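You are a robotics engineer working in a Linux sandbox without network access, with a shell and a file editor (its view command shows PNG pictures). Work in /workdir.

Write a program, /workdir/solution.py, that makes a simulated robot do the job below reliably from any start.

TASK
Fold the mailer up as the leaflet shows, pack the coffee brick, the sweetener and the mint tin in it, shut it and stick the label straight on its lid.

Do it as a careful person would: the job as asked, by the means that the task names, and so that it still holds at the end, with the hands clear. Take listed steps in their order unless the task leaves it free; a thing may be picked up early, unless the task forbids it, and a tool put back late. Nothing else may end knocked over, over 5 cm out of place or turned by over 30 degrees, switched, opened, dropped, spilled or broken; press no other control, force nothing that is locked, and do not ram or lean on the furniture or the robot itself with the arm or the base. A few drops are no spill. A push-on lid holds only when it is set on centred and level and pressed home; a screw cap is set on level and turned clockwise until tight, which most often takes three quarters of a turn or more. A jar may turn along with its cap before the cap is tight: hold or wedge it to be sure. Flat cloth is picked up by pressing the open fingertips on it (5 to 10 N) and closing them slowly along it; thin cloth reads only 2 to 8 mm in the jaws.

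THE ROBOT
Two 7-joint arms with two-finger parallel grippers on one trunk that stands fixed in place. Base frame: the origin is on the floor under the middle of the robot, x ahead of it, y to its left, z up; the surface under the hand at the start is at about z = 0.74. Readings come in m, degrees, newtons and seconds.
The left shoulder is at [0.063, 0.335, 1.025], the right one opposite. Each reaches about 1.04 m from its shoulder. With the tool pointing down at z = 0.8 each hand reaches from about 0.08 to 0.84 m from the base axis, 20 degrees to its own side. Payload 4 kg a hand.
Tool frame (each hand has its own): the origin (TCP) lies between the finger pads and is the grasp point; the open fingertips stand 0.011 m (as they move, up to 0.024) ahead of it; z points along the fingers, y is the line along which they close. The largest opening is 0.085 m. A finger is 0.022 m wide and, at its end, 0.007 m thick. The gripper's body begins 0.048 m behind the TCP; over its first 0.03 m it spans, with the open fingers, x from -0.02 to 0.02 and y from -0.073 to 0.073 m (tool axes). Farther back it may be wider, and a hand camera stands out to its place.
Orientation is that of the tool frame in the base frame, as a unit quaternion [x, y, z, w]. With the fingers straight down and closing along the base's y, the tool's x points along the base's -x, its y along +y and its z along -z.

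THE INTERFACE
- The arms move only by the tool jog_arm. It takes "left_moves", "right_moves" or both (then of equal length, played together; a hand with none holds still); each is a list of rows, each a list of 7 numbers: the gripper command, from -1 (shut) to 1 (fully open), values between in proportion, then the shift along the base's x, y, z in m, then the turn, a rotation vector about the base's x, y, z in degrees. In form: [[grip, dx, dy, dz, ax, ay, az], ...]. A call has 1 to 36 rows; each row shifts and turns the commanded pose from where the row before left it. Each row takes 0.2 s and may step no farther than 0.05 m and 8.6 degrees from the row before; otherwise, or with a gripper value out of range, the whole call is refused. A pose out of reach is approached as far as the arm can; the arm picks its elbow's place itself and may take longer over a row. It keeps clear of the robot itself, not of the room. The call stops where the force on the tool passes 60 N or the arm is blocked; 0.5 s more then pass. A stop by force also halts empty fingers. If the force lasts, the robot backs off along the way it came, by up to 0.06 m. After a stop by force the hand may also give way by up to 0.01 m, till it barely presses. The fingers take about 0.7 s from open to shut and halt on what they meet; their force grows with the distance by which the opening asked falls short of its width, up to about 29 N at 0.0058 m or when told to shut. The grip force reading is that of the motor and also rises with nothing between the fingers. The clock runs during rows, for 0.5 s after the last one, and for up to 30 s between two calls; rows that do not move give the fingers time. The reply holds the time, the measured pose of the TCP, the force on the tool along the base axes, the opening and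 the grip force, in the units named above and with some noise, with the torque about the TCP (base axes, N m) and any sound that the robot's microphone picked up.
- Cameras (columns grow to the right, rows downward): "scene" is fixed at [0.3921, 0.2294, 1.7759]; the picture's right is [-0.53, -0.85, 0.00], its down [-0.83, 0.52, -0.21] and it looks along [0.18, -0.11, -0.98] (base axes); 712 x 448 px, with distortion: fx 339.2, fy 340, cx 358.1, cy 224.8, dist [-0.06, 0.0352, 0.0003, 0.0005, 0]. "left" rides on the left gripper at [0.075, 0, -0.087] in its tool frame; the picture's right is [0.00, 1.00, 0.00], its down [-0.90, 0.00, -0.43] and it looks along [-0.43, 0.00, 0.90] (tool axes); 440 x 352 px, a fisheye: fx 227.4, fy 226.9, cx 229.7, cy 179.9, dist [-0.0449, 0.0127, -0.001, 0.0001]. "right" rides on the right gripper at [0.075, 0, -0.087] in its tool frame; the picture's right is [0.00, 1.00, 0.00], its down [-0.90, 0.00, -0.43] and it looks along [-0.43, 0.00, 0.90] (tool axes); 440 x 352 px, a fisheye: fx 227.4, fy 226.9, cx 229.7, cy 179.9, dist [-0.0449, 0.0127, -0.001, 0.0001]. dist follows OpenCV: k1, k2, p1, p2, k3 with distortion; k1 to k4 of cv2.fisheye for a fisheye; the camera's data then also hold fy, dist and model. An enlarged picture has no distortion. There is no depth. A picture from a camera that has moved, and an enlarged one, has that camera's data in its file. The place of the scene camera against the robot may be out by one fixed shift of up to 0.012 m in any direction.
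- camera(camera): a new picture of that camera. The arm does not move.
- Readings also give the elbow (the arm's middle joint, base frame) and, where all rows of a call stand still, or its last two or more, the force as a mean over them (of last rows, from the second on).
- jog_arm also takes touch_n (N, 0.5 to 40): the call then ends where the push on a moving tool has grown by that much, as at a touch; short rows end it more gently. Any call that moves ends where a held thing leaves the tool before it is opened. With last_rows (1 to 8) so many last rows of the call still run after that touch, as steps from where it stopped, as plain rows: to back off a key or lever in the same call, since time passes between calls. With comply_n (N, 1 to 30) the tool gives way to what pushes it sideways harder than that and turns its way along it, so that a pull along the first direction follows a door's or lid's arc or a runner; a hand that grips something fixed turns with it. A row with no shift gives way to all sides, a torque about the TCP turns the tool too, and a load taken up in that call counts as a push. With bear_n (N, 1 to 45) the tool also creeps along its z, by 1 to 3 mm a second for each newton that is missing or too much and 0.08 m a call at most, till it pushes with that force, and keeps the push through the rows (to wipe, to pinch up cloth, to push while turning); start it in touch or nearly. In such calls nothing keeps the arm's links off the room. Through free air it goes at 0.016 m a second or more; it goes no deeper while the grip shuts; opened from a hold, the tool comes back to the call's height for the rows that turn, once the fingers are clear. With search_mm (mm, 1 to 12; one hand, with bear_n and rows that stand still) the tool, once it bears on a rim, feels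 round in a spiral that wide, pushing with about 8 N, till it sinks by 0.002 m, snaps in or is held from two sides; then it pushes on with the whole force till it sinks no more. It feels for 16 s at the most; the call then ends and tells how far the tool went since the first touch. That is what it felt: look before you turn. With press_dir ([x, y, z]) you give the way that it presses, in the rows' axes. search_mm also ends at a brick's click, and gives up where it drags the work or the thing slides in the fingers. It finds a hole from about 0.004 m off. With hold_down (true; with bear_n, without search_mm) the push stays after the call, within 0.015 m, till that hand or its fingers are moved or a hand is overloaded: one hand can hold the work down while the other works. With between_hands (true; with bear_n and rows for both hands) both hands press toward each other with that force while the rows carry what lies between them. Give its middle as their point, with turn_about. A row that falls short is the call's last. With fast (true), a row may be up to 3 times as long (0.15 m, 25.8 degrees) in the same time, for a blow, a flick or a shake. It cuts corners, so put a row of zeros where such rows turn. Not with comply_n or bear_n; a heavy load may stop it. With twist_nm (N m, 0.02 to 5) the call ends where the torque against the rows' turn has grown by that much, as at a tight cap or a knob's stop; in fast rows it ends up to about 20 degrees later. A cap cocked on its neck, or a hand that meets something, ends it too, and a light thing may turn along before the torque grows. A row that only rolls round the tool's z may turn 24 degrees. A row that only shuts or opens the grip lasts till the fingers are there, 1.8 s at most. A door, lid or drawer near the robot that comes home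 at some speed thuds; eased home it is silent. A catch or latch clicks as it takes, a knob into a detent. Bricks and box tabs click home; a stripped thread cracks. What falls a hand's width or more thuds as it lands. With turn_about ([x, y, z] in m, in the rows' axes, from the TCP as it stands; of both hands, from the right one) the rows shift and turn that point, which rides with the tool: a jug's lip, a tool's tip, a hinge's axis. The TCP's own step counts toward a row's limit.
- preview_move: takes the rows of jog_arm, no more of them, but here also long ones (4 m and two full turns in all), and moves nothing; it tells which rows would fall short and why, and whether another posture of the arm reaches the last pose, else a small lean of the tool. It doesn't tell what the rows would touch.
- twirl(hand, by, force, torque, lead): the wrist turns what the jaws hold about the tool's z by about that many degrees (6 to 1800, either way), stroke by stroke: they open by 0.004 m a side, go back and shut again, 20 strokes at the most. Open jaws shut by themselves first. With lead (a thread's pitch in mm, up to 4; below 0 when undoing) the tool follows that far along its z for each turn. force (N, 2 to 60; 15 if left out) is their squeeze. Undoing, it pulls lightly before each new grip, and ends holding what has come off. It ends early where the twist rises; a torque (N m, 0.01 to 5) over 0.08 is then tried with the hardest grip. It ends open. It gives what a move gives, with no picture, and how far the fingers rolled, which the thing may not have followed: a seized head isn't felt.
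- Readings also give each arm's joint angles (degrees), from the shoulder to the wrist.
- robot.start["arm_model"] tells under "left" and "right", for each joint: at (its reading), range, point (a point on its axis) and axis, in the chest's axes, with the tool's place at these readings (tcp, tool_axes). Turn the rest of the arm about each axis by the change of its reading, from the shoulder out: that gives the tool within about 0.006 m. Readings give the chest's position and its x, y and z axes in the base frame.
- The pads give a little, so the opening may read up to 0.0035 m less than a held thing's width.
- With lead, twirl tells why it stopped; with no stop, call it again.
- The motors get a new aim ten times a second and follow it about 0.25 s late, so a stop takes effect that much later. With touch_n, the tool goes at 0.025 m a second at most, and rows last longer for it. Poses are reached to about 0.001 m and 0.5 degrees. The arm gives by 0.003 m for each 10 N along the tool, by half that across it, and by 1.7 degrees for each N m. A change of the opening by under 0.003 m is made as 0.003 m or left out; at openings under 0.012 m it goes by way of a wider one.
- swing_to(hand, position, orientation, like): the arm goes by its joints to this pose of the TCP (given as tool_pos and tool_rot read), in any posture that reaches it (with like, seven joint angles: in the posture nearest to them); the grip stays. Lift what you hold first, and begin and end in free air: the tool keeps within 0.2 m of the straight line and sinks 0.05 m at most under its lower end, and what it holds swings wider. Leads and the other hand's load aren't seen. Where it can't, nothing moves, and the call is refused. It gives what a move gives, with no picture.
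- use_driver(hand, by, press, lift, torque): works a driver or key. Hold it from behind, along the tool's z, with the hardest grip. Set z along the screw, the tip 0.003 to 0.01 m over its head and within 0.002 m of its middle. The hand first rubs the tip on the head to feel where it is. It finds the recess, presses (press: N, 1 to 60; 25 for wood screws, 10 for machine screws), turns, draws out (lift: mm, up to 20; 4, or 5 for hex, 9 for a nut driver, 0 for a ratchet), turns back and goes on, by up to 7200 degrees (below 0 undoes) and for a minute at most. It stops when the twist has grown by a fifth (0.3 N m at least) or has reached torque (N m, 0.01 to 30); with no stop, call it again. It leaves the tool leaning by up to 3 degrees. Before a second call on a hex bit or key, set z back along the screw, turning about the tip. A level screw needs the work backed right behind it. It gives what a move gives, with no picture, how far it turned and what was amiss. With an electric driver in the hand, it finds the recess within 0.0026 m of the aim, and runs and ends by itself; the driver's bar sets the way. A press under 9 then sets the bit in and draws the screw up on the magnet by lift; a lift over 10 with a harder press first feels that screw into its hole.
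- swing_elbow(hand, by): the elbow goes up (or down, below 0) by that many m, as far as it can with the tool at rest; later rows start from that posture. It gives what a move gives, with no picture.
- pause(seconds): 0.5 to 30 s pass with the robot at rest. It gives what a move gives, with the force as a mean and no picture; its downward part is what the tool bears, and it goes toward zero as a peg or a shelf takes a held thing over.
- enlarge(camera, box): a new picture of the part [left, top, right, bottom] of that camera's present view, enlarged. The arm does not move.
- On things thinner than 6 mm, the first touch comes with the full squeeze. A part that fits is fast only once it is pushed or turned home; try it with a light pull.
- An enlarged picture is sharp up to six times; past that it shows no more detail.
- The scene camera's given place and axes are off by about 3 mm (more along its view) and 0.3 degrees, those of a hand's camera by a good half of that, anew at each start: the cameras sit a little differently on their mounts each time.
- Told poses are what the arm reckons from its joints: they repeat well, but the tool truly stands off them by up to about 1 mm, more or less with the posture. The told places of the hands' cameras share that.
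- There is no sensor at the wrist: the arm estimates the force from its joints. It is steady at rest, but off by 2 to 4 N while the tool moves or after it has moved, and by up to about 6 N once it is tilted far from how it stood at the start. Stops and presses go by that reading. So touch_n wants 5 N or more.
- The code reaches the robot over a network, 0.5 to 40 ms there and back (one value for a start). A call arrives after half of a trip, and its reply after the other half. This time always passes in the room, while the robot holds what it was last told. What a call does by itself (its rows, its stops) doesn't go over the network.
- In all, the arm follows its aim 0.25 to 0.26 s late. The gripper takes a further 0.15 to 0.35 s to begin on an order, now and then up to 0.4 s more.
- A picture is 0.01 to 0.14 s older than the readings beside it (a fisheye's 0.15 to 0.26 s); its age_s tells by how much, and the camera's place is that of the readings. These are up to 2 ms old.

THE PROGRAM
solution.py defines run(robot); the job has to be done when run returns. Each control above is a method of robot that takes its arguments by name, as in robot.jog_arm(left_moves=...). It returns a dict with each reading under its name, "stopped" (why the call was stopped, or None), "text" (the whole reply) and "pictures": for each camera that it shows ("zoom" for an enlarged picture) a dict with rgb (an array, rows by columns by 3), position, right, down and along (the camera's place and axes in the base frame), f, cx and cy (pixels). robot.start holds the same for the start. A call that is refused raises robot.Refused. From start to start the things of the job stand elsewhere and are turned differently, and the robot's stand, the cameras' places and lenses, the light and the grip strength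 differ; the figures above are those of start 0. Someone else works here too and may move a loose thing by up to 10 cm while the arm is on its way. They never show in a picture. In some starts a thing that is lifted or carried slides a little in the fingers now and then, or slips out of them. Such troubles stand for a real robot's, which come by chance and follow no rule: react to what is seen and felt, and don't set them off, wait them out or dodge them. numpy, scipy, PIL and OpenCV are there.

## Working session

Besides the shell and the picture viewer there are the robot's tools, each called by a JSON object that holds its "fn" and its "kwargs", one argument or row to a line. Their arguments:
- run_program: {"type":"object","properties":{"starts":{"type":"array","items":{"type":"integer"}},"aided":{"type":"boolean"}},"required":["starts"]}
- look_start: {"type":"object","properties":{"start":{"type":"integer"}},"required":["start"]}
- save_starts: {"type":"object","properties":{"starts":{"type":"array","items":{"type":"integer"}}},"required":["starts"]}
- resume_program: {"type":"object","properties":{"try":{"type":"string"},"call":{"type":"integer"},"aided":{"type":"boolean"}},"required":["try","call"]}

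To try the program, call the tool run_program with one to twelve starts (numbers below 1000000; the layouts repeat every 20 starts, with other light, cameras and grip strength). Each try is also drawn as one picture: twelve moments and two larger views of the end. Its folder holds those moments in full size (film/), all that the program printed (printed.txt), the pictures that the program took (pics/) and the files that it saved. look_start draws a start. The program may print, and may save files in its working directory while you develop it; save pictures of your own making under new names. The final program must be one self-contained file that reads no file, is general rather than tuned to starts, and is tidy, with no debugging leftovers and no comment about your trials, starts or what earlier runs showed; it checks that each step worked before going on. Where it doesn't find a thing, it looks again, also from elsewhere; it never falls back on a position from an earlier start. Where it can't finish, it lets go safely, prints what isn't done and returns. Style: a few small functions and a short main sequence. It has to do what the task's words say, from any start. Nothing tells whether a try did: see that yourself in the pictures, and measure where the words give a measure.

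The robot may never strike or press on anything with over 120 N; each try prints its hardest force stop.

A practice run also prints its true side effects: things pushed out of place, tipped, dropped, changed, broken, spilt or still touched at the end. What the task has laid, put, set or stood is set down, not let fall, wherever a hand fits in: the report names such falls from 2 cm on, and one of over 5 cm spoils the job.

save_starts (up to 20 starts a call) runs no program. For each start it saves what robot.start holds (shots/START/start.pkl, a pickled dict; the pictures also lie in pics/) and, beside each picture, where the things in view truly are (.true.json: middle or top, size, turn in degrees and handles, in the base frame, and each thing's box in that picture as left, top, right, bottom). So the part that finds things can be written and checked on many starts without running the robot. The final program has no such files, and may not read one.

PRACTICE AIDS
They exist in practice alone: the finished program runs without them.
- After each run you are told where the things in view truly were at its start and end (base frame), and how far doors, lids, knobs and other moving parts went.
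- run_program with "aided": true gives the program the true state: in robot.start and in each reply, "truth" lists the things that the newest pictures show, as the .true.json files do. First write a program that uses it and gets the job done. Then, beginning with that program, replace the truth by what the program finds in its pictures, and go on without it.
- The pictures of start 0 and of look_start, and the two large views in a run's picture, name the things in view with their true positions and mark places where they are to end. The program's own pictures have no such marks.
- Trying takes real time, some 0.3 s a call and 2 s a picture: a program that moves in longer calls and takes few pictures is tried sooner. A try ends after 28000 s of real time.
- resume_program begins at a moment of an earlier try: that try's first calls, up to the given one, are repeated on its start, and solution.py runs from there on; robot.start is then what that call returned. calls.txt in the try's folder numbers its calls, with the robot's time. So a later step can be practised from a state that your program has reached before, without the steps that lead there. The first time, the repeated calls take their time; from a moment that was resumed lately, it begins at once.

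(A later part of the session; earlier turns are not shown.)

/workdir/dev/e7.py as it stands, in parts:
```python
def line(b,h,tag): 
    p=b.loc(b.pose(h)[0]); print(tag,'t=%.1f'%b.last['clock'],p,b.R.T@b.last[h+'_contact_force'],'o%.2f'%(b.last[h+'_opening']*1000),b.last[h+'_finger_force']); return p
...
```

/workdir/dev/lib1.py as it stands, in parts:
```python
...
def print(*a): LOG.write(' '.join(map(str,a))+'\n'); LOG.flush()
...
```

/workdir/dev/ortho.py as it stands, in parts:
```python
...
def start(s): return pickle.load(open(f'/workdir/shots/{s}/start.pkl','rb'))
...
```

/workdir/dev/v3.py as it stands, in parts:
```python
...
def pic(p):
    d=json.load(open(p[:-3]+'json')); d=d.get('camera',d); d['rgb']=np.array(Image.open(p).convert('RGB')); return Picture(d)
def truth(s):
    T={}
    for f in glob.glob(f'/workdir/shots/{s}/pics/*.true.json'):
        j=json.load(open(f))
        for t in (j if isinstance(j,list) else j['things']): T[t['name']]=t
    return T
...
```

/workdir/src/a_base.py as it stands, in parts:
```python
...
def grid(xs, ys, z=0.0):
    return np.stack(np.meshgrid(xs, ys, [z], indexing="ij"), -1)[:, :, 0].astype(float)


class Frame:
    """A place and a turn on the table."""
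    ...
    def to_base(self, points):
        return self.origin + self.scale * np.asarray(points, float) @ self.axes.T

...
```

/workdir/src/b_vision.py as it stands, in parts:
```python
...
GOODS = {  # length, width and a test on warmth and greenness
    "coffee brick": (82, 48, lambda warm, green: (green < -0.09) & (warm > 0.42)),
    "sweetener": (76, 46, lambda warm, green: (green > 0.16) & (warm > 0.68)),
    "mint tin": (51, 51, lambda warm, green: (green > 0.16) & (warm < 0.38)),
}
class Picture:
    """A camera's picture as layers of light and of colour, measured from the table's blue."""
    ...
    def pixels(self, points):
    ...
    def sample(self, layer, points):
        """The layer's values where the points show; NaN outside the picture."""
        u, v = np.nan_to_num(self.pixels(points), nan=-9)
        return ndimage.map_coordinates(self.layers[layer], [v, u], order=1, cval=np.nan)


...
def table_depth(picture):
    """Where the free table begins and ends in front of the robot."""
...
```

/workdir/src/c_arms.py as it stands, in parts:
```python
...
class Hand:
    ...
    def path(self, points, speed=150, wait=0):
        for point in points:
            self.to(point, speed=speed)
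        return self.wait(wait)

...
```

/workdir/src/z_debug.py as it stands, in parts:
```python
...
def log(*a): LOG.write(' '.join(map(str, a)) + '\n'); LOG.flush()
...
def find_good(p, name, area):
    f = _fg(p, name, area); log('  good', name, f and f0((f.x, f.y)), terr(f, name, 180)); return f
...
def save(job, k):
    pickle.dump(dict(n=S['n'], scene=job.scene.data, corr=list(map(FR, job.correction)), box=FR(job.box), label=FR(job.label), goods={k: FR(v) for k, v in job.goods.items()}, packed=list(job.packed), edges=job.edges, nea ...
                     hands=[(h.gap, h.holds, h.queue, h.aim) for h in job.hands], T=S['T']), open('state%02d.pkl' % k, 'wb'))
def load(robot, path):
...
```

```bash
cd /workdir && sed -n '/== 19 /,$p' runs/086_start23/log.txt | cut -c1-200 | head -70; ls runs/086_start23/pics | tail -20
```

```text
== 19 pack coffee brick #158 t=380
    . #159 t=384 l 283,-41,146 e3,-1,-4 F0,-1,-0 o80.0 j-51,40,-75,111,-136,-65,48 | r 446,-64,269 e-0,1,-1 F-2,-1,1 o0.0 j-52,11,-51,101,9,72,-92
    . #160 t=386 l 314,-74,271 e1,-0,1 F1,1,-0 o80.0 j-68,32,-92,101,-147,-82,61
   swing #161 t=399 -35,8,-30,102,4,72,-86
    . #162 t=401 l 279,-40,150 e-1,-0,-0 F0,0,0 o80.0 j-24,21,-28,111,13,52,-100
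  look20 #165 t=401 473,63,-89 err 0.2,-1.0,-0.3 q=1.57 lbe=90 lfe=90 liw=86 low=90 lwt=93 tf=23
  good coffee brick 305,342 err -6.3,-2.9,0.4
  good sweetener None sweetener: None
  good mint tin 685,294 err -1.3,0.4,-80.0
    . #168 t=403 l 281,-166,130 e0,-0,0 F1,2,-0 o80.0 j4,17,-20,127,27,56,-151
  good coffee brick 305,340 err -6.3,-5.2,0.4
    . #170 t=408 l 279,-165,48 e-0,-0,-0 F1,0,-2 o48.1 j20,29,-1,132,29,37,-156
    . #171 t=412 l 265,0,48 e-0,0,0 F-0,-1,-1 o48.1 j24,30,32,136,72,-16,-74
    . #172 t=415 l 33,2,74 e-1,-0,-1 F0,-1,-1 o48.1 j28,31,-15,118,58,26,-92
    . #173 t=417 l 34,2,25 e0,-0,0 F1,-1,0 o48.1 j35,37,-5,120,72,18,-109
    . #174 t=418 l 33,2,11 e-1,-0,2 F-0,-1,3 o48.1 j38,39,-1,121,78,15,-115
    . #175 t=420 l 34,-34,131 e0,-1,1 F0,0,-0 o54.1 j25,22,-22,119,47,33,-85
== 20 pack sweetener #175 t=420
    . #176 t=424 l 280,-40,151 e-0,-0,1 F0,0,1 o80.0 j-12,18,-12,112,5,50,-94 | r 442,-78,269 e-0,1,-1 F-1,-1,2 o0.0 j-52,11,-51,101,9,72,-91
   MOVED coffee brick 311,345,751 -> 478,97,754 1.0 0
  look21 #179 t=424 473,63,-89 err 0.1,-1.0,-0.2 q=1.57 liw=86 low=90 lwt=93 tf=23
  good sweetener None sweetener: None
  good mint tin 685,294 err -0.8,-0.2,-67.4
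    . #182 t=426 l 318,-90,271 e-0,-1,1 F1,1,1 o80.0 j-17,4,-9,105,1,71,-82
  good sweetener 424,411 err 1.6,9.7,-0.7
  good mint tin 686,294 err -0.5,-0.3,-49.0
    . #185 t=430 l 348,-44,131 e-1,0,1 F1,0,1 o80.0 j-27,28,-24,105,16,59,8
  good sweetener None sweetener: None
  FAILED
    . #187 t=433 l 347,-45,291 e-1,-0,1 F-1,1,-1 o80.0 j-28,17,-25,87,9,85,15
    . #188 t=434 r 442,-79,289 e-0,0,-1 F-2,-1,3 o0.0 j-52,10,-50,99,8,75,-90
    . #189 t=438 l 317,-68,271 e-1,0,1 F0,0,1 o80.0 j-19,7,-13,102,2,72,-84 | r 442,-79,269 e-0,0,-1 F-1,-1,2 o0.0 j-51,11,-50,102,9,72,-91
  look22 #192 t=438 473,63,-89 err 0.3,-0.9,0.1 q=1.82 low=90 lwt=93 tf=23
== 20 pack sweetener #192 t=438
    . #193 t=440 l 279,-40,151 e-1,0,1 F2,2,0 o80.0 j-14,19,-16,112,7,50,-96 | r 441,-82,269 e-0,0,-1 F-1,-1,2 o0.0 j-51,11,-50,102,9,72,-91
  look23 #196 t=440 473,63,-89 err 0.2,-0.9,-0.3 q=1.57 liw=86 low=90 lwt=93 tf=23
  good sweetener None sweetener: None
  good mint tin 685,294 err -1.3,0.4,-80.0
    . #199 t=442 l 318,-89,271 e-0,0,1 F1,1,-0 o80.0 j-20,4,-12,105,1,71,-82
  good sweetener 424,411 err 1.8,9.7,-0.7
  good mint tin 685,294 err -0.8,-0.2,-67.4
    . #202 t=446 l 347,-44,131 e-2,1,1 F0,1,1 o80.0 j-28,28,-26,105,17,59,6
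  good sweetener None sweetener: None
  FAILED
    . #204 t=449 l 347,-45,291 e-1,0,1 F1,1,-2 o80.0 j-32,18,-30,87,11,86,13
    . #205 t=450 r 442,-78,288 e0,1,-2 F-1,-2,-0 o0.0 j-54,10,-53,98,8,75,-91
    . #206 t=453 l 317,-68,272 e-1,2,2 F2,2,0 o80.0 j-21,7,-14,102,2,72,-84 | r 442,-79,269 e-0,0,-1 F-1,-2,2 o0.0 j-53,11,-52,101,9,72,-92
  look24 #209 t=453 473,63,-89 err 0.2,-1.0,-0.1 q=1.75 low=90 lwt=93 tf=23
== 20 pack sweetener #209 t=453
    . #210 t=455 l 280,-41,150 e0,-1,0 F2,1,1 o80.0 j-16,19,-17,112,7,50,-96 | r 442,-80,269 e-0,0,-1 F-1,-1,2 o0.0 j-53,11,-52,101,9,72,-92
  look25 #213 t=455 473,63,-89 err 0.0,-1.1,-0.2 q=1.57 liw=86 low=90 lwt=93 tf=23
  good sweetener None sweetener: None
  good mint tin 685,294 err -1.3,0.4,-80.0
    . #216 t=458 l 319,-89,270 e0,-1,0 F2,1,0 o80.0 j-22,4,-14,105,1,71,-82
  good sweetener 424,411 err 1.6,9.7,-0.7
  good mint tin 686,294 err -0.5,-0.3,-49.0
    . #219 t=462 l 348,-44,130 e-0,0,0 F-0,-1,-0 o80.0 j-30,29,-30,104,19,60,5
  good sweetener None sweetener: None
  FAILED
    . #221 t=465 l 348,-44,290 e-0,0,0 F1,1,-0 o80.0 j-32,18,-31,87,12,86,12
    . #222 t=466 r 442,-79,289 e0,0,-1 F-1,-1,1 o0.0 j-53,10,-52,98,8,75,-90
    . #223 t=470 l 318,-68,270 e-0,1,0 F1,1,0 o80.0 j-22,7,-15,102,2,72,-84 | r 442,-79,269 e-0,0,-1 F-1,-1,2 o0.0 j-52,11,-51,101,9,72,-92
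  look26 #226 t=470 473,63,-89 err 0.3,-1.0,0.0 q=1.68 liw=86 low=90 lwt=93
== 20 pack sweetener #226 t=470
    . #227 t=472 l 280,-39,150 e0,1,-0 F1,1,0 o80.0 j-17,19,-18,112,7,51,-96 | r 442,-81,269 e-0,0,-1 F-1,0,0 o0.0 j-52,11,-51,101,9,72,-92
  look27 #230 t=472 473,63,-89 err 0.2,-1.0,-0.3 q=1.57 liw=86 low=90 lwt=93 tf=23
  good sweetener None sweetener: None
  good mint tin 685,294 err -0.8,-0.2,-67.4
    . #233 t=474 l 318,-89,270 e-0,0,0 F0,1,-0 o80.0 j-24,4,-15,105,1,71,-82
  good sweetener 424,411 err 1.7,9.7,-0.7
281_left.json
281_left.png
282_right.json
282_right.png
283_scene.json
283_scene.png
284_left.json
284_left.png
286_scene.json
286_scene.png
287_left.json
287_left.png
289_left.json
289_left.png
293_zoom.json
293_zoom.png
294_left.json
294_left.png
295_right.json
295_right.png
```

```bash
cd /workdir && sed -n '/== 7 /,/== 9 /p' runs/086_start58/log.txt | cut -c1-260; echo; sed -n '/== 14 /,/== 17 /p' runs/086_start42/log.txt | cut -c1-260; cat dev/lk.py
```

```text
== 7 place_for_side right #75 t=142
  good coffee brick None coffee brick: None
  good sweetener 538,203 err -7.6,2.3,2.5
  good mint tin 795,147 err -0.5,0.7,-36.0
    . #77 t=147 l 45,-69,139 e-0,-1,-1 F-0,-0,1 o60.1 j64,31,13,94,-8,57,-136 | r 274,7,270 e-1,0,-0 F2,3,2 o0.0 j-17,6,-9,102,1,71,-82
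  look12 #80 t=147 400,-106,-91 err -1.5,1.4,-0.4 q=0.67 bw=90 fw=75 lbe=-27 lfe=-27 tf=23
    . #81 t=150 l 45,-68,35 e0,-1,-0 F0,1,1 o2.9 j62,40,12,100,-11,41,-134
    . #82 t=154 l 45,-67,130 e0,-0,0 F-0,0,2 o60.1 j51,35,14,88,-9,59,-125
== 8 fold_ears right #82 t=154
    . #83 t=157 l 55,-5,113 e-0,-0,-2 F-1,0,-1 o0.0 j9,37,-17,100,-32,36,-87 | r 229,-29,129 e-1,1,-1 F2,1,1 o0.0 j-2,25,-11,106,6,49,-101
   MOVED sweetener 546,201,750 -> 570,231,750 91.0 0
  look13 #86 t=157 499,-56,-90 err -1.3,0.1,-0.2 q=0.50 bw=84 fw=88 lbe=-27 lfe=-27 tf=23
    . #87 t=159 l 24,-5,14 e-1,-0,0 F1,0,-1 o0.0 j11,50,-20,101,-35,23,-81
    . #88 t=161 l 25,-6,9 e-1,1,16 F4,-3,29 o0.0 j10,51,-22,101,-36,21,-80
    . #89 t=161 l 25,-6,9 e-4,3,17 F0,0,29 o0.0 j9,51,-22,102,-36,20,-79
   STOP #91 stopped in row 36 (left hand): the force on the tool passed its limit at 60 N (the readings are from after the
  look14 #91 t=177 499,-56,-90 err -1.3,0.1,-0.2 q=0.50 
  BLOCKED stopped in row 36 (left hand): the force on the tool passed its limit at 60 N (the readings are from after the stop); the commanded pose is now the me l 30,-11,9 e-0,0,0 F1,-0,2 o0.0 j10,50,-21,102,-36,22,-79 | r 129,30,19 e0,0,0 F3,3,1 o0.0 j-40,61,
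    . #92 t=180 r 129,30,290 e0,-0,-0 F2,2,-0 o0.0 j-53,17,-60,111,-29,35,-64
    . #93 t=184 l 29,-11,290 e-1,1,-0 F-0,-0,-1 o0.0 j17,24,-10,84,-27,61,-104
    . #94 t=187 l 435,-100,270 e-0,-0,-0 F-1,1,1 o0.0 j-3,6,6,103,-1,71,-80 | r 325,-98,270 e0,0,-0 F1,0,0 o0.0 j-45,10,-42,101,6,72,-89
  look15 #97 t=187 486,-50,-92 err -3.7,-2.3,5.6 q=0.53 rbe=40 rfe=88 tf=23
== 8 place_for_side right #97 t=187
  good coffee brick 407,201 err 2.5,-1.6,-1.0
  good sweetener 565,235 err -6.9,1.2,1.5
  good mint tin 795,147 err -0.5,0.7,-36.0
    . #99 t=191 l 46,-67,141 e1,1,1 F-0,0,1 o60.1 j37,33,-8,90,5,58,-135 | r 333,-72,270 e0,0,-0 F2,-1,-0 o0.0 j-44,10,-42,101,6,72,-89
  look16 #102 t=191 482,-46,-96 err -8.2,2.1,1.9 q=1.40 bw=88 fw=82 lbe=-27 lfe=-27 rfe=88 tf=23
    . #103 t=195 l 46,-67,36 e1,0,1 F-1,-0,3 o2.9 j37,41,-8,97,7,42,-136
    . #104 t=198 l 45,-66,131 e0,0,1 F0,0,0 o60.3 j37,35,-9,88,6,58,-137
== 8 fold_ears right #104 t=198
    . #105 t=200 l 55,-5,115 e-0,-1,0 F-0,0,-1 o0.0 j-0,40,-31,100,-17,33,-99 | r 231,-30,131 e1,-0,1 F3,0,0 o0.0 j-21,30,-39,105,23,53,-118
   MOVED coffee brick 404,203,751 -> 386,216,751 -122.0 0
  look17 #108 t=200 499,-54,-90 err -1.4,0.5,-0.4 q=0.50 bw=84 fw=88 lbe=-27 lfe=-27 tf=23
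    . #109 t=202 l 24,-5,14 e-1,-0,-0 F0,1,-0 o0.0 j5,52,-30,101,-18,20,-95
    . #110 t=203 l 24,-6,8 e-2,1,15 F5,-5,27 o0.0 j4,53,-30,101,-18,18,-94
    . #111 t=204 l 24,-6,9 e-5,5,18 F-1,1,29 o0.0 j4,53,-31,102,-18,17,-94
    . #114 t=228 r 201,-1,130 e1,-1,-0 F0,0,-0 o0.0 j-14,32,-34,100,22,54,-120
  look18 #117 t=228 493,-55,-89 err -6.8,-0.0,0.9 q=0.50 bw=82 fw=80 lbe=-27 lfe=-27 rbe=83 rfe=94
  sees True 0.0 0.0 0.0 | -0.1 0.0 0.0 | 0.3 0.3 0.3 |
  sees True nan nan nan | -0.1 0.0 0.0 | 0.1 0.0 0.0 |
== 9 square_walls right #117 t=228

== 14 fold_ears left #125 t=270
    . #126 t=273 l 230,-30,130 e-0,0,-0 F-0,1,0 o0.0 j13,27,-18,104,10,51,-126 | r 54,-5,115 e-1,0,0 F0,-2,-0 o0.0 j41,42,59,113,-69,75,-37
  look17 #129 t=273 469,-85,-90 err 0.5,-2.3,-0.1 q=0.89 bw=88 fw=90 riw=89 row=90 rwt=90 tf=24
    . #130 t=275 r 24,-5,15 e-1,-0,1 F1,-0,-2 o0.0 j40,54,51,116,-84,71,-27
    . #131 t=277 r 25,-6,8 e-1,1,15 F2,-4,27 o0.0 j39,55,50,116,-86,71,-25
    . #132 t=277 r 25,-6,8 e-2,3,17 F1,-1,28 o0.0 j39,55,50,117,-86,71,-24
    . #135 t=302 l 199,1,129 e-1,1,-1 F-2,0,1 o0.0 j24,30,-6,96,3,54,-120
  look18 #138 t=302 470,-85,-90 err 0.5,-2.3,-0.1 q=0.97 bw=88 fw=88 lbe=87 lfe=94 riw=91 row=90 rwt=89
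  sees True 0.1 0.1 0.1 | 0.0 0.1 0.1 | 1.0 1.0 1.0 |
  sees True 0.3 1.6 1.5 | 0.1 0.1 0.0 | 1.0 1.0 1.0 |
== 15 square_walls left #138 t=302
    . #140 t=315 l 248,-19,179 e-2,1,-1 F0,1,-1 o0.0 j0,20,-13,106,-15,52,-93
== 16 crease_inner_wall left #140 t=315
    . #141 t=318 l 259,-6,1 e6,2,2 F11,1,8 o0.0 j19,41,-3,109,4,31,-116
    . #142 t=322 l 243,-7,46 e7,1,-1 F7,1,2 o0.0 j21,36,-3,106,3,38,-116
    . #143 t=328 l 230,-21,110 e-5,-1,0 F-2,0,-0 o0.0 j23,28,-3,104,2,47,-117
  look19 #146 t=328 470,-85,-90 err -1.5,-1.3,0.9 q=0.00 bw=91 fw=91 lfe=94 liw=74 lwt=3 riw=91 row=90 rwt=88
  BLOCKED the mailer does not show l 230,-21,110 e-0,0,0 F-2,0,-0 o0.0 j23,28,-3,104,2,47,-117 | r 26,-5,8 e-1,5,17 F3,0,30 o0.0 j39,55,50,117,-86,70,-24
    . #147 t=331 l 230,-21,290 e0,-0,-0 F-1,1,-1 o0.0 j24,17,-2,85,0,78,-116
    . #148 t=334 r 26,-10,291 e-1,-1,1 F2,0,-1 o0.0 j55,25,70,98,-54,86,-65
    . #149 t=337 l 465,-70,270 e0,1,-0 F-1,1,-0 o0.0 j-0,6,9,102,-1,72,-80 | r 295,-70,271 e1,-1,1 F-0,-1,-0 o0.0 j59,18,88,104,-19,76,-56
  look20 #152 t=337 476,-91,-88 err 0.2,-3.0,-0.0 q=1.27 riw=91 row=90 rwt=88 tf=21
== 16 place_for_side left #152 t=337
  good coffee brick 392,263 err 8.5,1.1,-6.6
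  good sweetener 482,269 err -1.9,6.6,-0.5
  good mint tin 580,187 err 0.0,-2.0,-27.0
    . #154 t=340 l 473,-59,270 e-0,1,-0 F-1,0,0 o0.0 j-0,6,9,102,-1,72,-80 | r 45,-68,141 e0,-0,1 F1,-0,-1 o60.0 j76,38,74,110,-41,65,-73
  look21 #157 t=340 475,-92,-88 err -0.6,-4.3,0.2 q=1.00 bw=91 fw=91 lfe=94 riw=91 row=90 rwt=88 tf=21
    . #158 t=345 r 45,-67,36 e0,-0,1 F0,-0,-0 o2.7 j68,48,62,116,-56,53,-63
    . #159 t=348 r 45,-67,131 e-0,-1,1 F1,-0,-1 o60.0 j75,38,75,113,-42,63,-72
== 16 crease_inner_wall left #159 t=348
    . #160 t=351 l 263,-7,110 e0,1,0 F-1,0,-0 o0.0 j24,30,-1,102,0,49,-115 | r 55,-6,115 e-0,-1,1 F1,-1,-2 o0.0 j34,39,53,113,-65,73,-36
  look22 #163 t=351 470,-113,-90 err 0.6,-2.7,0.0 q=1.09 bw=91 fw=90 liw=74 lwt=3 riw=91 row=90 rwt=88 tf=21
    . #164 t=353 r 24,-6,15 e-1,-1,1 F1,-2,0 o0.0 j33,51,46,116,-80,67,-25
    . #165 t=354 r 25,-6,8 e-1,1,15 F3,-6,30 o0.0 j32,52,45,117,-82,67,-23
    . #166 t=355 r 25,-6,8 e-2,4,16 F1,-1,30 o0.0 j32,52,44,117,-82,67,-22
    . #167 t=357 l 255,-7,1 e2,1,2 F2,1,5 o0.0 j25,41,0,107,-0,32,-114
    . #168 t=362 l 165,-7,48 e-72,1,1 F1,0,0 o0.0 j36,40,2,96,-2,44,-123
    . #169 t=369 l 235,-20,108 e-0,-0,-2 F-1,0,0 o0.0 j30,30,2,102,-2,48,-116
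  look23 #172 t=369 470,-113,-90 err 0.5,-2.8,-0.0 q=0.25 bw=91 fw=90 lfe=94 liw=78 lwt=3 riw=91 row=90 rwt=88
  sees True 0.1 0.1 nan 0.1 | 0.0 0.0 0.0 0.0 | 1.0 1.0 1.0 1.0 |
== 17 raise_outer_wall left #172 t=369
# lk.py run/lookNN ... : overlay of edge samples (green found, red not) on the pictures of a look
import sys,pickle
for f in ('a_base','b_vision'): exec(open(f'/workdir/src/{f}.py').read())
from PIL import Image
def load(a):
    L=pickle.load(open(f'/workdir/runs/{a}.pkl','rb')); P=[Picture(d) for d in L['pics']]; P[0].correct(*[Frame(*c) for c in L['corr']]); return L,P
if __name__=='__main__':
  rows=[]
  for a in sys.argv[1:]:
    L,P=load(a); box=Frame(*L['box']); ims=[]
    for p in P:
        im=np.array(p.data['rgb']).astype(np.uint8).copy(); k=440/im.shape[0]; im=cv2.resize(im,None,fx=k,fy=k)
        pt,n=silhouette(p,box,L['edges']); o=edge_offsets(p,'card',box.to_base(pt),n@box.axes.T,7); u,v=p.pixels(box.to_base(pt))
        for x,y,e in zip(u,v,o):
            if np.isfinite(x): cv2.circle(im,(int((x+.5)*k),int((y+.5)*k)),1,(0,255,0) if np.isfinite(e) else (255,0,0),-1)
        ims.append(im[:440]); 
    r=np.hstack(ims); rows.append(np.pad(r,((0,0),(0,max(0,1700-r.shape[1])),(0,0)))[:,:1700])
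  Image.fromarray(np.vstack(rows)).save('/tmp/a.png')
```

```bash
cd /workdir && ls runs/086_start23/pics | grep png | sed -n '60,90p' | tr '\n' ' '; cat mont.py; cat dev/v3.py | head -30
```

```text
157_right.png 166_zoom.png 167_left.png 168_right.png 175_zoom.png 176_left.png 177_right.png 182_zoom.png 183_left.png 184_right.png 197_zoom.png 198_left.png 199_right.png 200_scene.png 201_left.png 203_left.png 212_zoom.png 213_left.png 214_right.png 215_scene.png 216_left.png 218_scene.png 219_left.png 221_left.png 225_zoom.png 226_left.png 227_right.png 229_zoom.png 230_left.png 231_right.png 232_scene.png import sys
from PIL import Image, ImageDraw
import os
def mont(files,out,cols=2,w=712,label=True):
    ims=[Image.open(f).convert('RGB') for f in files]
    ims=[im.resize((w,int(im.size[1]*w/im.size[0])),Image.LANCZOS) for im in ims]
    h=max(im.size[1] for im in ims)
    W=Image.new('RGB',(w*cols,h*((len(ims)+cols-1)//cols)))
    for j,im in enumerate(ims):
        if label:
            d=ImageDraw.Draw(im); t=os.path.basename(files[j])[:-4]
            d.rectangle([0,0,7*len(t),12],fill=(0,0,0)); d.text((2,0),t,fill=(255,255,0))
        W.paste(im,((j%cols)*w,(j//cols)*h))
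    W.save(out)
if __name__=='__main__':
    mont(sys.argv[3:],'/tmp/a.png',int(sys.argv[1]),int(sys.argv[2]))
import sys,json,glob,pickle
for f in ('a_base','b_vision','c_arms','d_steps'): exec(open(f'/workdir/src/{f}.py').read())
from PIL import Image
def pic(p):
    d=json.load(open(p[:-3]+'json')); d=d.get('camera',d); d['rgb']=np.array(Image.open(p).convert('RGB')); return Picture(d)
def truth(s):
    T={}
    for f in glob.glob(f'/workdir/shots/{s}/pics/*.true.json'):
        j=json.load(open(f))
        for t in (j if isinstance(j,list) else j['things']): T[t['name']]=t
    return T
def show(tag,ps,t):
    near,far=table_depth(ps[0]); t0=time.time(); c=grid(np.arange(near,far,8), np.arange(-560, -100, 8))
    f=search_label(ps,c); q=[fit_edges([p],'light',LABEL,search_square(p,c))[1] for p in ps]
    print(tag,f and '%.0f %.0f %.0f'%(f.x-t['centre'][0]*1000,f.y-t['centre'][1]*1000,wrap(f.yaw-t['yaw'])),np.round(q,2),'%.1fs'%((time.time()-t0)/2))
if __name__=='__main__':
  for s in range(20):
    P=pickle.load(open(f'/workdir/shots/{s}/start.pkl','rb'))['pictures']; show(s,[Picture(P['scene']),Picture(P['right'])],truth(s)['label'])
  for s in (3,4,9,13):
    d=f'/workdir/runs/082_start{s}/'; L=pickle.load(open(d+'look01.pkl','rb')); show('run%d'%s,[pic(d+'pics/003_scene.png'),Picture(L['pics'][2])],truth(s)['label'])
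```

```bash
cd /workdir && P=runs/086_start23/pics; python3 mont.py 3 560 $P/215_scene.png $P/216_left.png $P/218_scene.png $P/219_left.png $P/221_left.png $P/201_left.png
```

```text
(no output)
```

View /tmp/a.png

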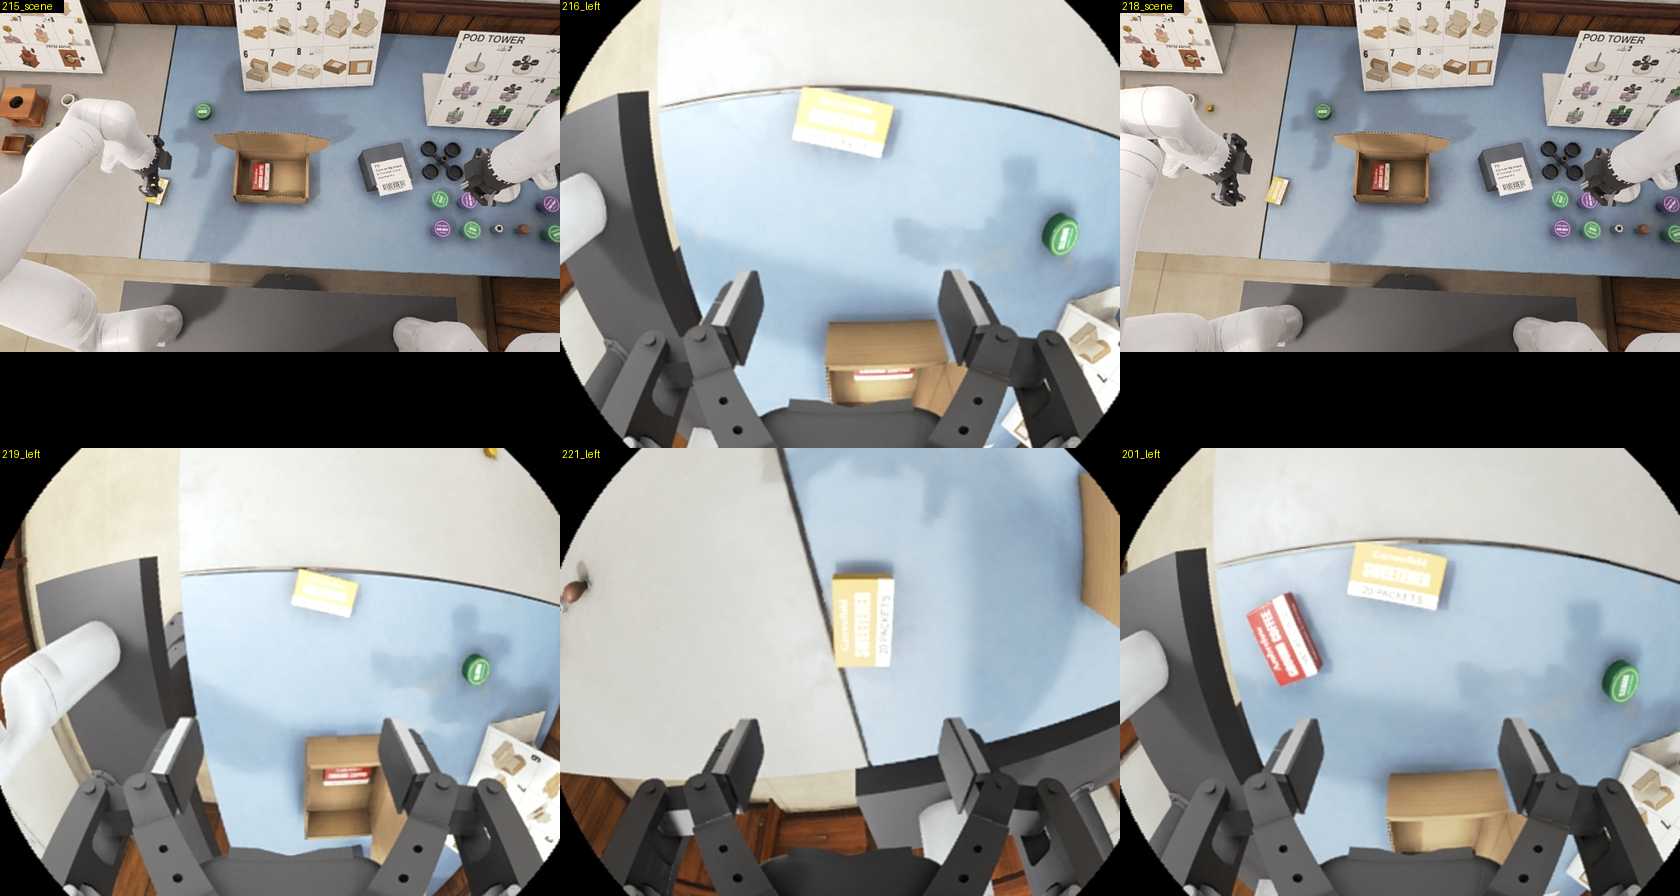

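```bash
cd /workdir && cat > dev/g1.py <<'EOF'
import sys; sys.path.insert(0,'/workdir/dev')
exec(open('/workdir/dev/v3.py').read().split("def show")[0])
def top(t,L,W):
    f=Frame(t['centre'][0]*1000,t['centre'][1]*1000,t['yaw']); return f
import os
print([ (n,t['size'],t['centre'][2]) for n,t in truth(3).items() if n in GOODS])
for d in sorted(glob.glob('/workdir/runs/08[2-6]_start*')):
    fs=sorted(glob.glob(d+'/look*.pkl'))
    if not fs: continue
    L=pickle.load(open(fs[0],'rb')); P=[Picture(x) for x in L['pics']]
    P[0]=pic(sorted(glob.glob(d+'/pics/*_scene.png'))[1])
    s=os.path.basename(d)[:3]+'_'+d.split('start')[1]
    out=[]
    for p in P[:2]:
        t=L['T']['sweetener']; f=top(t,0,0)
        pts=f.to_base(grid(np.arange(-15,16,2),np.arange(-15,16,2),20))
        w,g,l=(p.sample(k,pts).ravel() for k in('warm','green','light'))
        k=w>np.nanpercentile(w,60)
        m=L['T']['mailer']; fm=top(m,0,0); pm=fm.to_base(grid(np.arange(-200,200,10),np.arange(-50,50,10),1))
        W,G,Ll=(np.nanmedian(p.sample(k_,pm)) for k_ in('warm','green','light'))
        out.append('sw %.2f %.2f %5.2f card %.2f %.2f %5.2f'%(np.median(w[k]),np.median(g[k]),np.median(l[k]),W,G,Ll))
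    print(s.ljust(7),' | '.join(out))
EOF
python3 dev/g1.py 2>/dev/null
```

```text
[('coffee brick', [0.082, 0.048, 0.023], 0.751), ('sweetener', [0.076, 0.046, 0.021], 0.75), ('mint tin', [0.051, 0.051, 0.021], 0.75)]
082_13  sw 0.86 0.19  0.17 card 0.71 0.05  0.19 | sw 0.75 0.18 -0.10 card 0.27 -0.02 -0.31
082_3   sw 0.73 0.13  0.26 card 0.61 0.05  0.26 | sw 0.53 0.07  0.19 card 0.21 -0.01 -0.32
082_4   sw 0.97 0.23  0.14 card 0.76 0.05  0.10 | sw 0.64 0.13  0.28 card 0.62 0.04  0.01
082_9   sw 0.91 0.22  0.05 card 0.63 0.07  0.24 | sw 0.48 0.06  0.30 card 0.30 -0.01 -0.90
083_19  sw 0.92 0.18  0.01 card 0.67 0.08  0.25 | sw 0.76 0.18  0.03 card 0.34 -0.00 -1.08
083_4   sw 0.97 0.23  0.14 card 0.76 0.05  0.10 | sw 0.64 0.13  0.28 card 0.61 0.04  0.01
083_8   sw 0.56 0.19 -0.03 card 0.41 0.12  0.11 | sw 0.58 0.12  0.22 card 0.29 -0.01 -0.87
083_9   sw 0.91 0.22  0.06 card 0.63 0.07  0.24 | sw 0.49 0.07  0.29 card 0.31 -0.01 -0.92
084_25  sw 0.69 0.11  0.34 card 0.73 0.05  0.10 | sw 0.73 0.13  0.12 card 0.29 -0.01 -0.29
084_28  sw 0.71 0.15  0.17 card 0.61 0.06  0.17 | sw 0.66 0.15  0.15 card 0.29 -0.01 -0.46
084_29  sw 0.82 0.17  0.16 card 0.68 0.07  0.20 | sw 0.64 0.12  0.15 card 0.34 -0.00 -1.11
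084_37  sw 0.70 0.12  0.34 card 0.76 0.05  0.02 | sw 0.59 0.12  0.11 card 0.47 0.04 -0.17
085_22  sw 0.88 0.20  0.17 card 0.69 0.06  0.22 | sw 0.59 0.10  0.31 card 0.32 0.00 -1.07
085_33  sw 0.90 0.18  0.08 card 0.67 0.06  0.26 | sw 0.74 0.17 -0.06 card 0.24 -0.01 -0.38
085_38  sw 0.63 0.08  0.48 card 0.58 0.03  0.42 | sw 0.37 0.04  0.27 card 0.27 -0.02 -0.99
085_57  sw 0.73 0.14  0.21 card 0.71 0.06  0.09 | sw 0.63 0.15 -0.00 card 0.43 0.05 -0.07
086_23  sw 0.60 0.12  0.23 card 0.58 0.07  0.15 | sw 0.38 0.06  0.20 card 0.21 -0.02 -0.43
086_42  sw 0.75 0.15  0.18 card 0.71 0.06  0.08 | sw 0.66 0.14  0.19 card 0.34 -0.00 -1.09
086_58  sw 1.07 0.26  0.02 card 0.70 0.06  0.28 | sw 0.79 0.18  0.13 card 0.37 0.01 -1.12
086_77  sw 1.03 0.23 -0.00 card 0.75 0.05  0.11 | sw 0.62 0.13  0.12 card 0.42 0.03 -0.06
```

```bash
cd /workdir && cat runs/086_start23/pics/221_left.json | head -c 900; echo; sed -n '205,225p' runs/086_start23/calls.txt | cut -c1-110; python3 - <<'EOF'
exec(open('/workdir/dev/v3.py').read().split("def show")[0])
p=pic('/workdir/runs/086_start23/pics/221_left.png'); rgb=p.data['rgb']
for (x,y) in ((222,110),(228,160),(225,125),(255,130),(300,100),(150,100),(420,80)):
    print(rgb[y,x],[round(float(p.layers[k][y,x]),2) for k in ('warm','green','light','card')])
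EOF
```

```text
{"position": [0.5126, 0.3898, 0.9695], "right": [-0.2196, -0.9756, 0.001], "down": [-0.8107, 0.1831, 0.5561], "along": [-0.5428, 0.1213, -0.831], "f": 227.4, "cx": 229.7, "cy": 179.9, "fy": 226.9, "dist": [-0.0449, 0.0127, -0.001, 0.0001], "model": "fisheye", "age_s": 0.242}
205 449.8 s jog_arm
206 453.4 s jog_arm
207 453.9 s enlarge
208 454.0 s camera
209 454.1 s camera
210 455.4 s jog_arm
211 455.7 s enlarge
212 455.8 s camera
213 455.8 s camera
214 455.9 s camera
215 456.0 s camera
216 458.0 s jog_arm
217 458.3 s camera
218 458.4 s camera
219 462.0 s jog_arm
220 462.2 s camera
221 465.2 s jog_arm
222 465.9 s jog_arm
223 469.6 s jog_arm
224 470.1 s enlarge
225 470.2 s camera
[249 235 175] [0.56, 0.09, 0.08, 1.25]
[250 235 190] [0.48, 0.05, 0.17, 1.08]
[253 245 215] [0.38, 0.03, 0.28, 0.85]
[225 227 220] [0.24, -0.0, 0.35, 0.54]
[193 212 225] [0.08, -0.0, 0.18, 0.18]
[220 221 216] [0.24, -0.01, 0.29, 0.53]
[172 139  99] [0.74, 0.04, -0.45, 1.64]
```

```bash
cd /workdir && cat > dev/g2.py <<'EOF'
# collect plan-view samples of (warm, green, light, red) on the sweetener's top and on card, per picture
exec(open('/workdir/dev/v3.py').read().split("def show")[0])
import os
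D=[]
for d in sorted(glob.glob('/workdir/runs/08[3-6]_start*')):
    if not os.path.exists(d+'/state19.pkl'): continue
    T=pickle.load(open(d+'/state19.pkl','rb'))['T']
    fs=sorted(glob.glob(d+'/pics/*_scene.png')+glob.glob(d+'/pics/*_left.png'))
    # first scene picture of the pack stage: a scene picture followed by a left one at the pack's look pose
    sc=[i for i,f in enumerate(fs) if f.endswith('scene.png') and fs[i+1:i+2] and int(os.path.basename(fs[i+1])[:3])==int(os.path.basename(f)[:3])+1 and int(os.path.basename(f)[:3])>120]
    if not sc: continue
    for f in fs[sc[0]:sc[0]+12]: D.append((f,T))
pickle.dump(D,open('/tmp/gd.pkl','wb')); print(len(D))
for f,T in D:
    p=pic(f); t=T['sweetener']; fr=Frame(t['centre'][0]*1000,t['centre'][1]*1000,t['yaw'])
    if 'scene' in f or np.linalg.norm(p.position-fr.origin)>290: continue
    p.layers['red']=cv2.GaussianBlur(np.float32(p.data['rgb'][...,0]),(0,0),.8)
    pts=fr.to_base(grid(np.arange(-20,21,2),np.arange(-20,21,2),20))
    w,g,r=(p.sample(k,pts).ravel() for k in('warm','green','red'))
    if not np.nanmedian(w)>0.25: continue
    k=w>np.nanpercentile(w,60); c=(p.layers['warm']>0.5)&(p.layers['green']<0.08)&(p.layers['green']>0)
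    print(f[14:].replace('pics/','').replace('start',''),'sw %.2f %.2f %.0f'%(np.median(w[k]),np.median(g[k]),np.median(r[k])),' card red p90/99',np.percentile(p.layers['red'][c],[90,99]).round() if c.any() else None)
EOF
python3 dev/g2.py 2>/dev/null
```

```text
84
084_25/225_left.png sw 0.76 0.15 235  card red p90/99 [194. 245.]
084_25/275_left.png sw 0.32 -0.02 0  card red p90/99 [150. 173.]
084_29/208_left.png sw 1.04 0.26 208  card red p90/99 [190. 203.]
084_29/222_left.png sw 0.67 0.12 224  card red p90/99 [197. 230.]
085_33/246_left.png sw 0.86 0.20 223  card red p90/99 [171. 234.]
086_23/201_left.png sw 0.50 0.06 250  card red p90/99 [216. 252.]
086_23/213_left.png sw 0.48 0.06 252  card red p90/99 [215. 255.]
086_23/216_left.png sw 0.43 0.08 254  card red p90/99 [212. 231.]
086_23/221_left.png sw 0.46 0.05 248  card red p90/99 [190. 248.]
086_23/230_left.png sw 0.49 0.06 249  card red p90/99 [213. 251.]
086_42/225_left.png sw 0.83 0.19 215  card red p90/99 [175. 224.]
086_42/227_left.png sw 0.67 0.13 235  card red p90/99 [157. 245.]
086_42/237_left.png sw 0.81 0.18 224  card red p90/99 [183. 232.]
086_42/240_left.png sw 0.81 0.18 213  card red p90/99 [173. 220.]
086_42/242_left.png sw 0.80 0.18 219  card red p90/99 [180. 227.]
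086_58/217_left.png sw 0.98 0.25 221  card red p90/99 [174. 231.]
086_58/229_left.png sw 0.97 0.24 239  card red p90/99 [188. 248.]
086_58/232_left.png sw 0.98 0.25 223  card red p90/99 [176. 234.]
086_58/234_left.png sw 0.94 0.22 224  card red p90/99 [186. 235.]
086_77/200_left.png sw 0.86 0.19 221  card red p90/99 [182. 232.]
086_77/202_left.png sw 0.99 0.22 199  card red p90/99 [156. 174.]
086_77/212_left.png sw 0.83 0.17 220  card red p90/99 [168. 232.]
086_77/215_left.png sw 0.81 0.17 223  card red p90/99 [170. 234.]
086_77/217_left.png sw 0.87 0.20 245  card red p90/99 [191. 253.]
086_77/226_left.png sw 0.33 -0.02 197  card red p90/99 [172. 199.]
086_77/229_left.png sw 0.33 -0.02 199  card red p90/99 [173. 193.]
```

```bash
cd /workdir && cat > dev/g3.py <<'EOF'
# build the data set: plan-view rgb of every picture that the goods are searched in
exec(open('/workdir/dev/v3.py').read().split("def show")[0])
import os
D=[]
def add(tag,data,T,near,far,ly):
    D.append((tag,{k:(np.asarray(v,np.uint8) if k=='rgb' else v) for k,v in data.items()},{n:T[n] for n in GOODS if n in T},near,far,ly))
for s in range(20):
    P=pickle.load(open(f'/workdir/shots/{s}/start.pkl','rb'))['pictures']; T=truth(s); near,far=table_depth(Picture(P['scene']))
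    for c in('scene','left'): add(f'shot{s}/{c}',P[c],T,near,far,T['label']['centre'][1]*1000)
for d in sorted(glob.glob('/workdir/runs/08[3-6]_start*')):
    if not os.path.exists(d+'/state02.pkl'): continue
    S=pickle.load(open(d+'/state02.pkl','rb')); a=(S['near'],S['far'],S['label'][1])
    L=pickle.load(open(d+'/look01.pkl','rb')); add(d[14:]+'/003',pic(d+'/pics/003_scene.png').data,L['T'],*a); add(d[14:]+'/look01',L['pics'][1],L['T'],*a)
    if not os.path.exists(d+'/state19.pkl'): continue
    fs=sorted(glob.glob(d+'/pics/*_scene.png')+glob.glob(d+'/pics/*_left.png'))
    looks=[pickle.load(open(f,'rb')) for f in sorted(glob.glob(d+'/look*.pkl'))]
    T=None; started=False; n=0
    for i,f in enumerate(fs):
        j=json.load(open(f[:-3]+'json'))
        if f.endswith('left.png'):
            im=np.array(Image.open(f).convert('RGB'))
            m=[L for L in looks if np.array_equal(np.asarray(L['pics'][1]['rgb']),im)]
            if m: T=m[0]['T']; started=False; continue
        elif T is not None: started=True
        if started and T is not None: add(f[14:].replace('pics/',''),pic(f).data,T,*a)
pickle.dump(D,open('/tmp/gd.pkl','wb')); print(len(D))
EOF
python3 dev/g3.py 2>&1 | tail -3
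cat > dev/g4.py <<'EOF'
exec(open('/workdir/dev/v3.py').read().split("def show")[0])
import collections,warnings; warnings.simplefilter('ignore')
if len(sys.argv)>1: exec(open(sys.argv[1]).read())
C=collections.Counter(); E=collections.defaultdict(list); bad=collections.defaultdict(list)
for tag,data,T,near,far,ly in pickle.load(open('/tmp/gd.pkl','rb')):
    p=Picture(data); area=grid(np.arange(near,far+30,2),np.arange(ly+110,560,2),12); cam='left' if data.get('model')=='fisheye' else 'scene'
    for n,t in T.items():
        c=np.array([*np.multiply(t['centre'][:2],1000),15]); f=find_good([p],n,area)
        if t['centre'][2]>0.7525: continue
        u,v=p.pixels(c); vis=cam=='scene' or (40<u<400 and 30<v<215 and np.linalg.norm(p.position-c)<450)
        e=f and np.linalg.norm((f.origin-c)[:2])
        k='miss' if f is None and vis else 'out' if f is None else 'hit' if e<20 else 'FALSE'
        C[n,cam,k]+=1
        if k=='hit' and cam=='left': E[n].append((e,abs((f.yaw-t['yaw']+90)%180-90)))
        if k=='FALSE' or k=='miss' and cam=='left': bad[n,k].append(tag.replace('_start','_').replace('.png','')+('(%.0f)'%e if f else ''))
for n in GOODS: print(n,{c:[C[n,c,k] for k in('hit','miss','FALSE')] for c in('scene','left')},np.percentile(E[n],[50,90,100],axis=0).round(1).T.tolist())
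for k,v in bad.items(): print(k,' '.join(v)[:700])
EOF
time python3 dev/g4.py
```

```text
188
coffee brick {'scene': [55, 3, 1], 'left': [46, 2, 0]} [[6.1, 12.3, 16.9], [0.5, 3.0, 5.2]]
sweetener {'scene': [51, 24, 4], 'left': [50, 24, 1]} [[6.8, 9.8, 18.4], [0.7, 7.3, 35.8]]
mint tin {'scene': [89, 0, 0], 'left': [84, 0, 1]} [[2.7, 5.6, 10.5], [60.7, 82.7, 88.0]]
('sweetener', 'miss') shot3/left shot17/left 083_9/look01 084_25/223_left 084_29/look01 084_29/222_left 086_23/look01 086_23/201_left 086_23/203_left 086_23/216_left 086_23/219_left 086_23/221_left 086_23/233_left 086_23/236_left 086_23/238_left 086_23/250_left 086_23/253_left 086_23/255_left 086_23/267_left 086_23/270_left 086_23/272_left 086_23/284_left 086_23/287_left 086_23/289_left
('coffee brick', 'miss') shot9/left 085_33/230_left
('sweetener', 'FALSE') shot16/scene(24) 084_25/003(24) 084_25/220_scene(37) 084_25/222_scene(24) 084_29/208_left(27)
('mint tin', 'FALSE') 086_58/219_left(26)
('coffee brick', 'FALSE') 086_77/003(21)
real	0m15.158s
user	0m14.345s
sys	0m1.820s
```

```bash
cd /workdir && cat > /tmp/c1.py <<'EOF'
_init=Picture.__init__
def init(self,data):
    _init(self,data)
    smooth = cv2.GaussianBlur(np.asarray(data["rgb"], np.float32), (0, 0), 0.8)
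    red, green, blue = np.moveaxis(np.log(-np.log(1-(smooth + 8)/265)), -1, 0)
    warm, green = red - blue, green - (red + blue) / 2
    table = self.layers['warm'] < np.percentile(self.layers['warm'][::4, ::4], 15)
    self.layers['warm'],self.layers['green']=warm - np.median(warm[table]), green - np.median(green[table])
Picture.__init__=init
EOF
cat > dev/g5.py <<'EOF'
exec(open('/workdir/dev/v3.py').read().split("def show")[0])
exec(open('/tmp/c1.py').read())
import warnings; warnings.simplefilter('ignore')
im=np.full((700,1400,3),255,np.uint8)
def pt(w,g,c,r=1,o=0):
    if np.isfinite(w): cv2.circle(im,(int(o+100+w*280),int(400-g*700)),r,c,-1)
for tag,data,T,near,far,ly in pickle.load(open('/tmp/gd.pkl','rb')):
    p=Picture(data); o=700*(data.get('model')=='fisheye')
    area=grid(np.arange(near,far+30,12),np.arange(ly+110,560,12),12)
    w,g=p.sample('warm',area).ravel(),p.sample('green',area).ravel()
    c=np.array([np.multiply(t['centre'][:2],1000) for t in T.values()]); far_=np.linalg.norm(area.reshape(-1,1,3)[...,:2]-c,axis=2).min(1)>70
    for a,b in zip(w[far_][::3],g[far_][::3]): pt(a,b,(170,170,170),0,o)
for tag,data,T,near,far,ly in pickle.load(open('/tmp/gd.pkl','rb')):
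    p=Picture(data); o=700*(data.get('model')=='fisheye')
    for n,t in T.items():
        fr=Frame(t['centre'][0]*1000,t['centre'][1]*1000,t['yaw']); pts=fr.to_base(grid(np.arange(-24,25,2),np.arange(-20,21,2),20))
        w,g=p.sample('warm',pts).ravel(),p.sample('green',pts).ravel()
        s={'coffee brick':-g,'sweetener':w,'mint tin':g}[n]; k=s>np.nanpercentile(s,50)
        pt(np.median(w[k]),np.median(g[k]),{'coffee brick':(220,0,0),'sweetener':(0,0,220),'mint tin':(0,160,0)}[n],3,o)
for o in (0,700):
  for w in np.arange(0,2.1,.5): cv2.line(im,(int(o+100+w*280),0),(int(o+100+w*280),700),(0,0,0),1)
for g in np.arange(-.4,.6,.1): cv2.line(im,(0,int(400-g*700)),(1400,int(400-g*700)),(0,0,0) if abs(g)<.01 else (200,200,255),1)
Image.fromarray(im).save('/tmp/a.png')
EOF
python3 dev/g5.py
```

```text
(no output)
```

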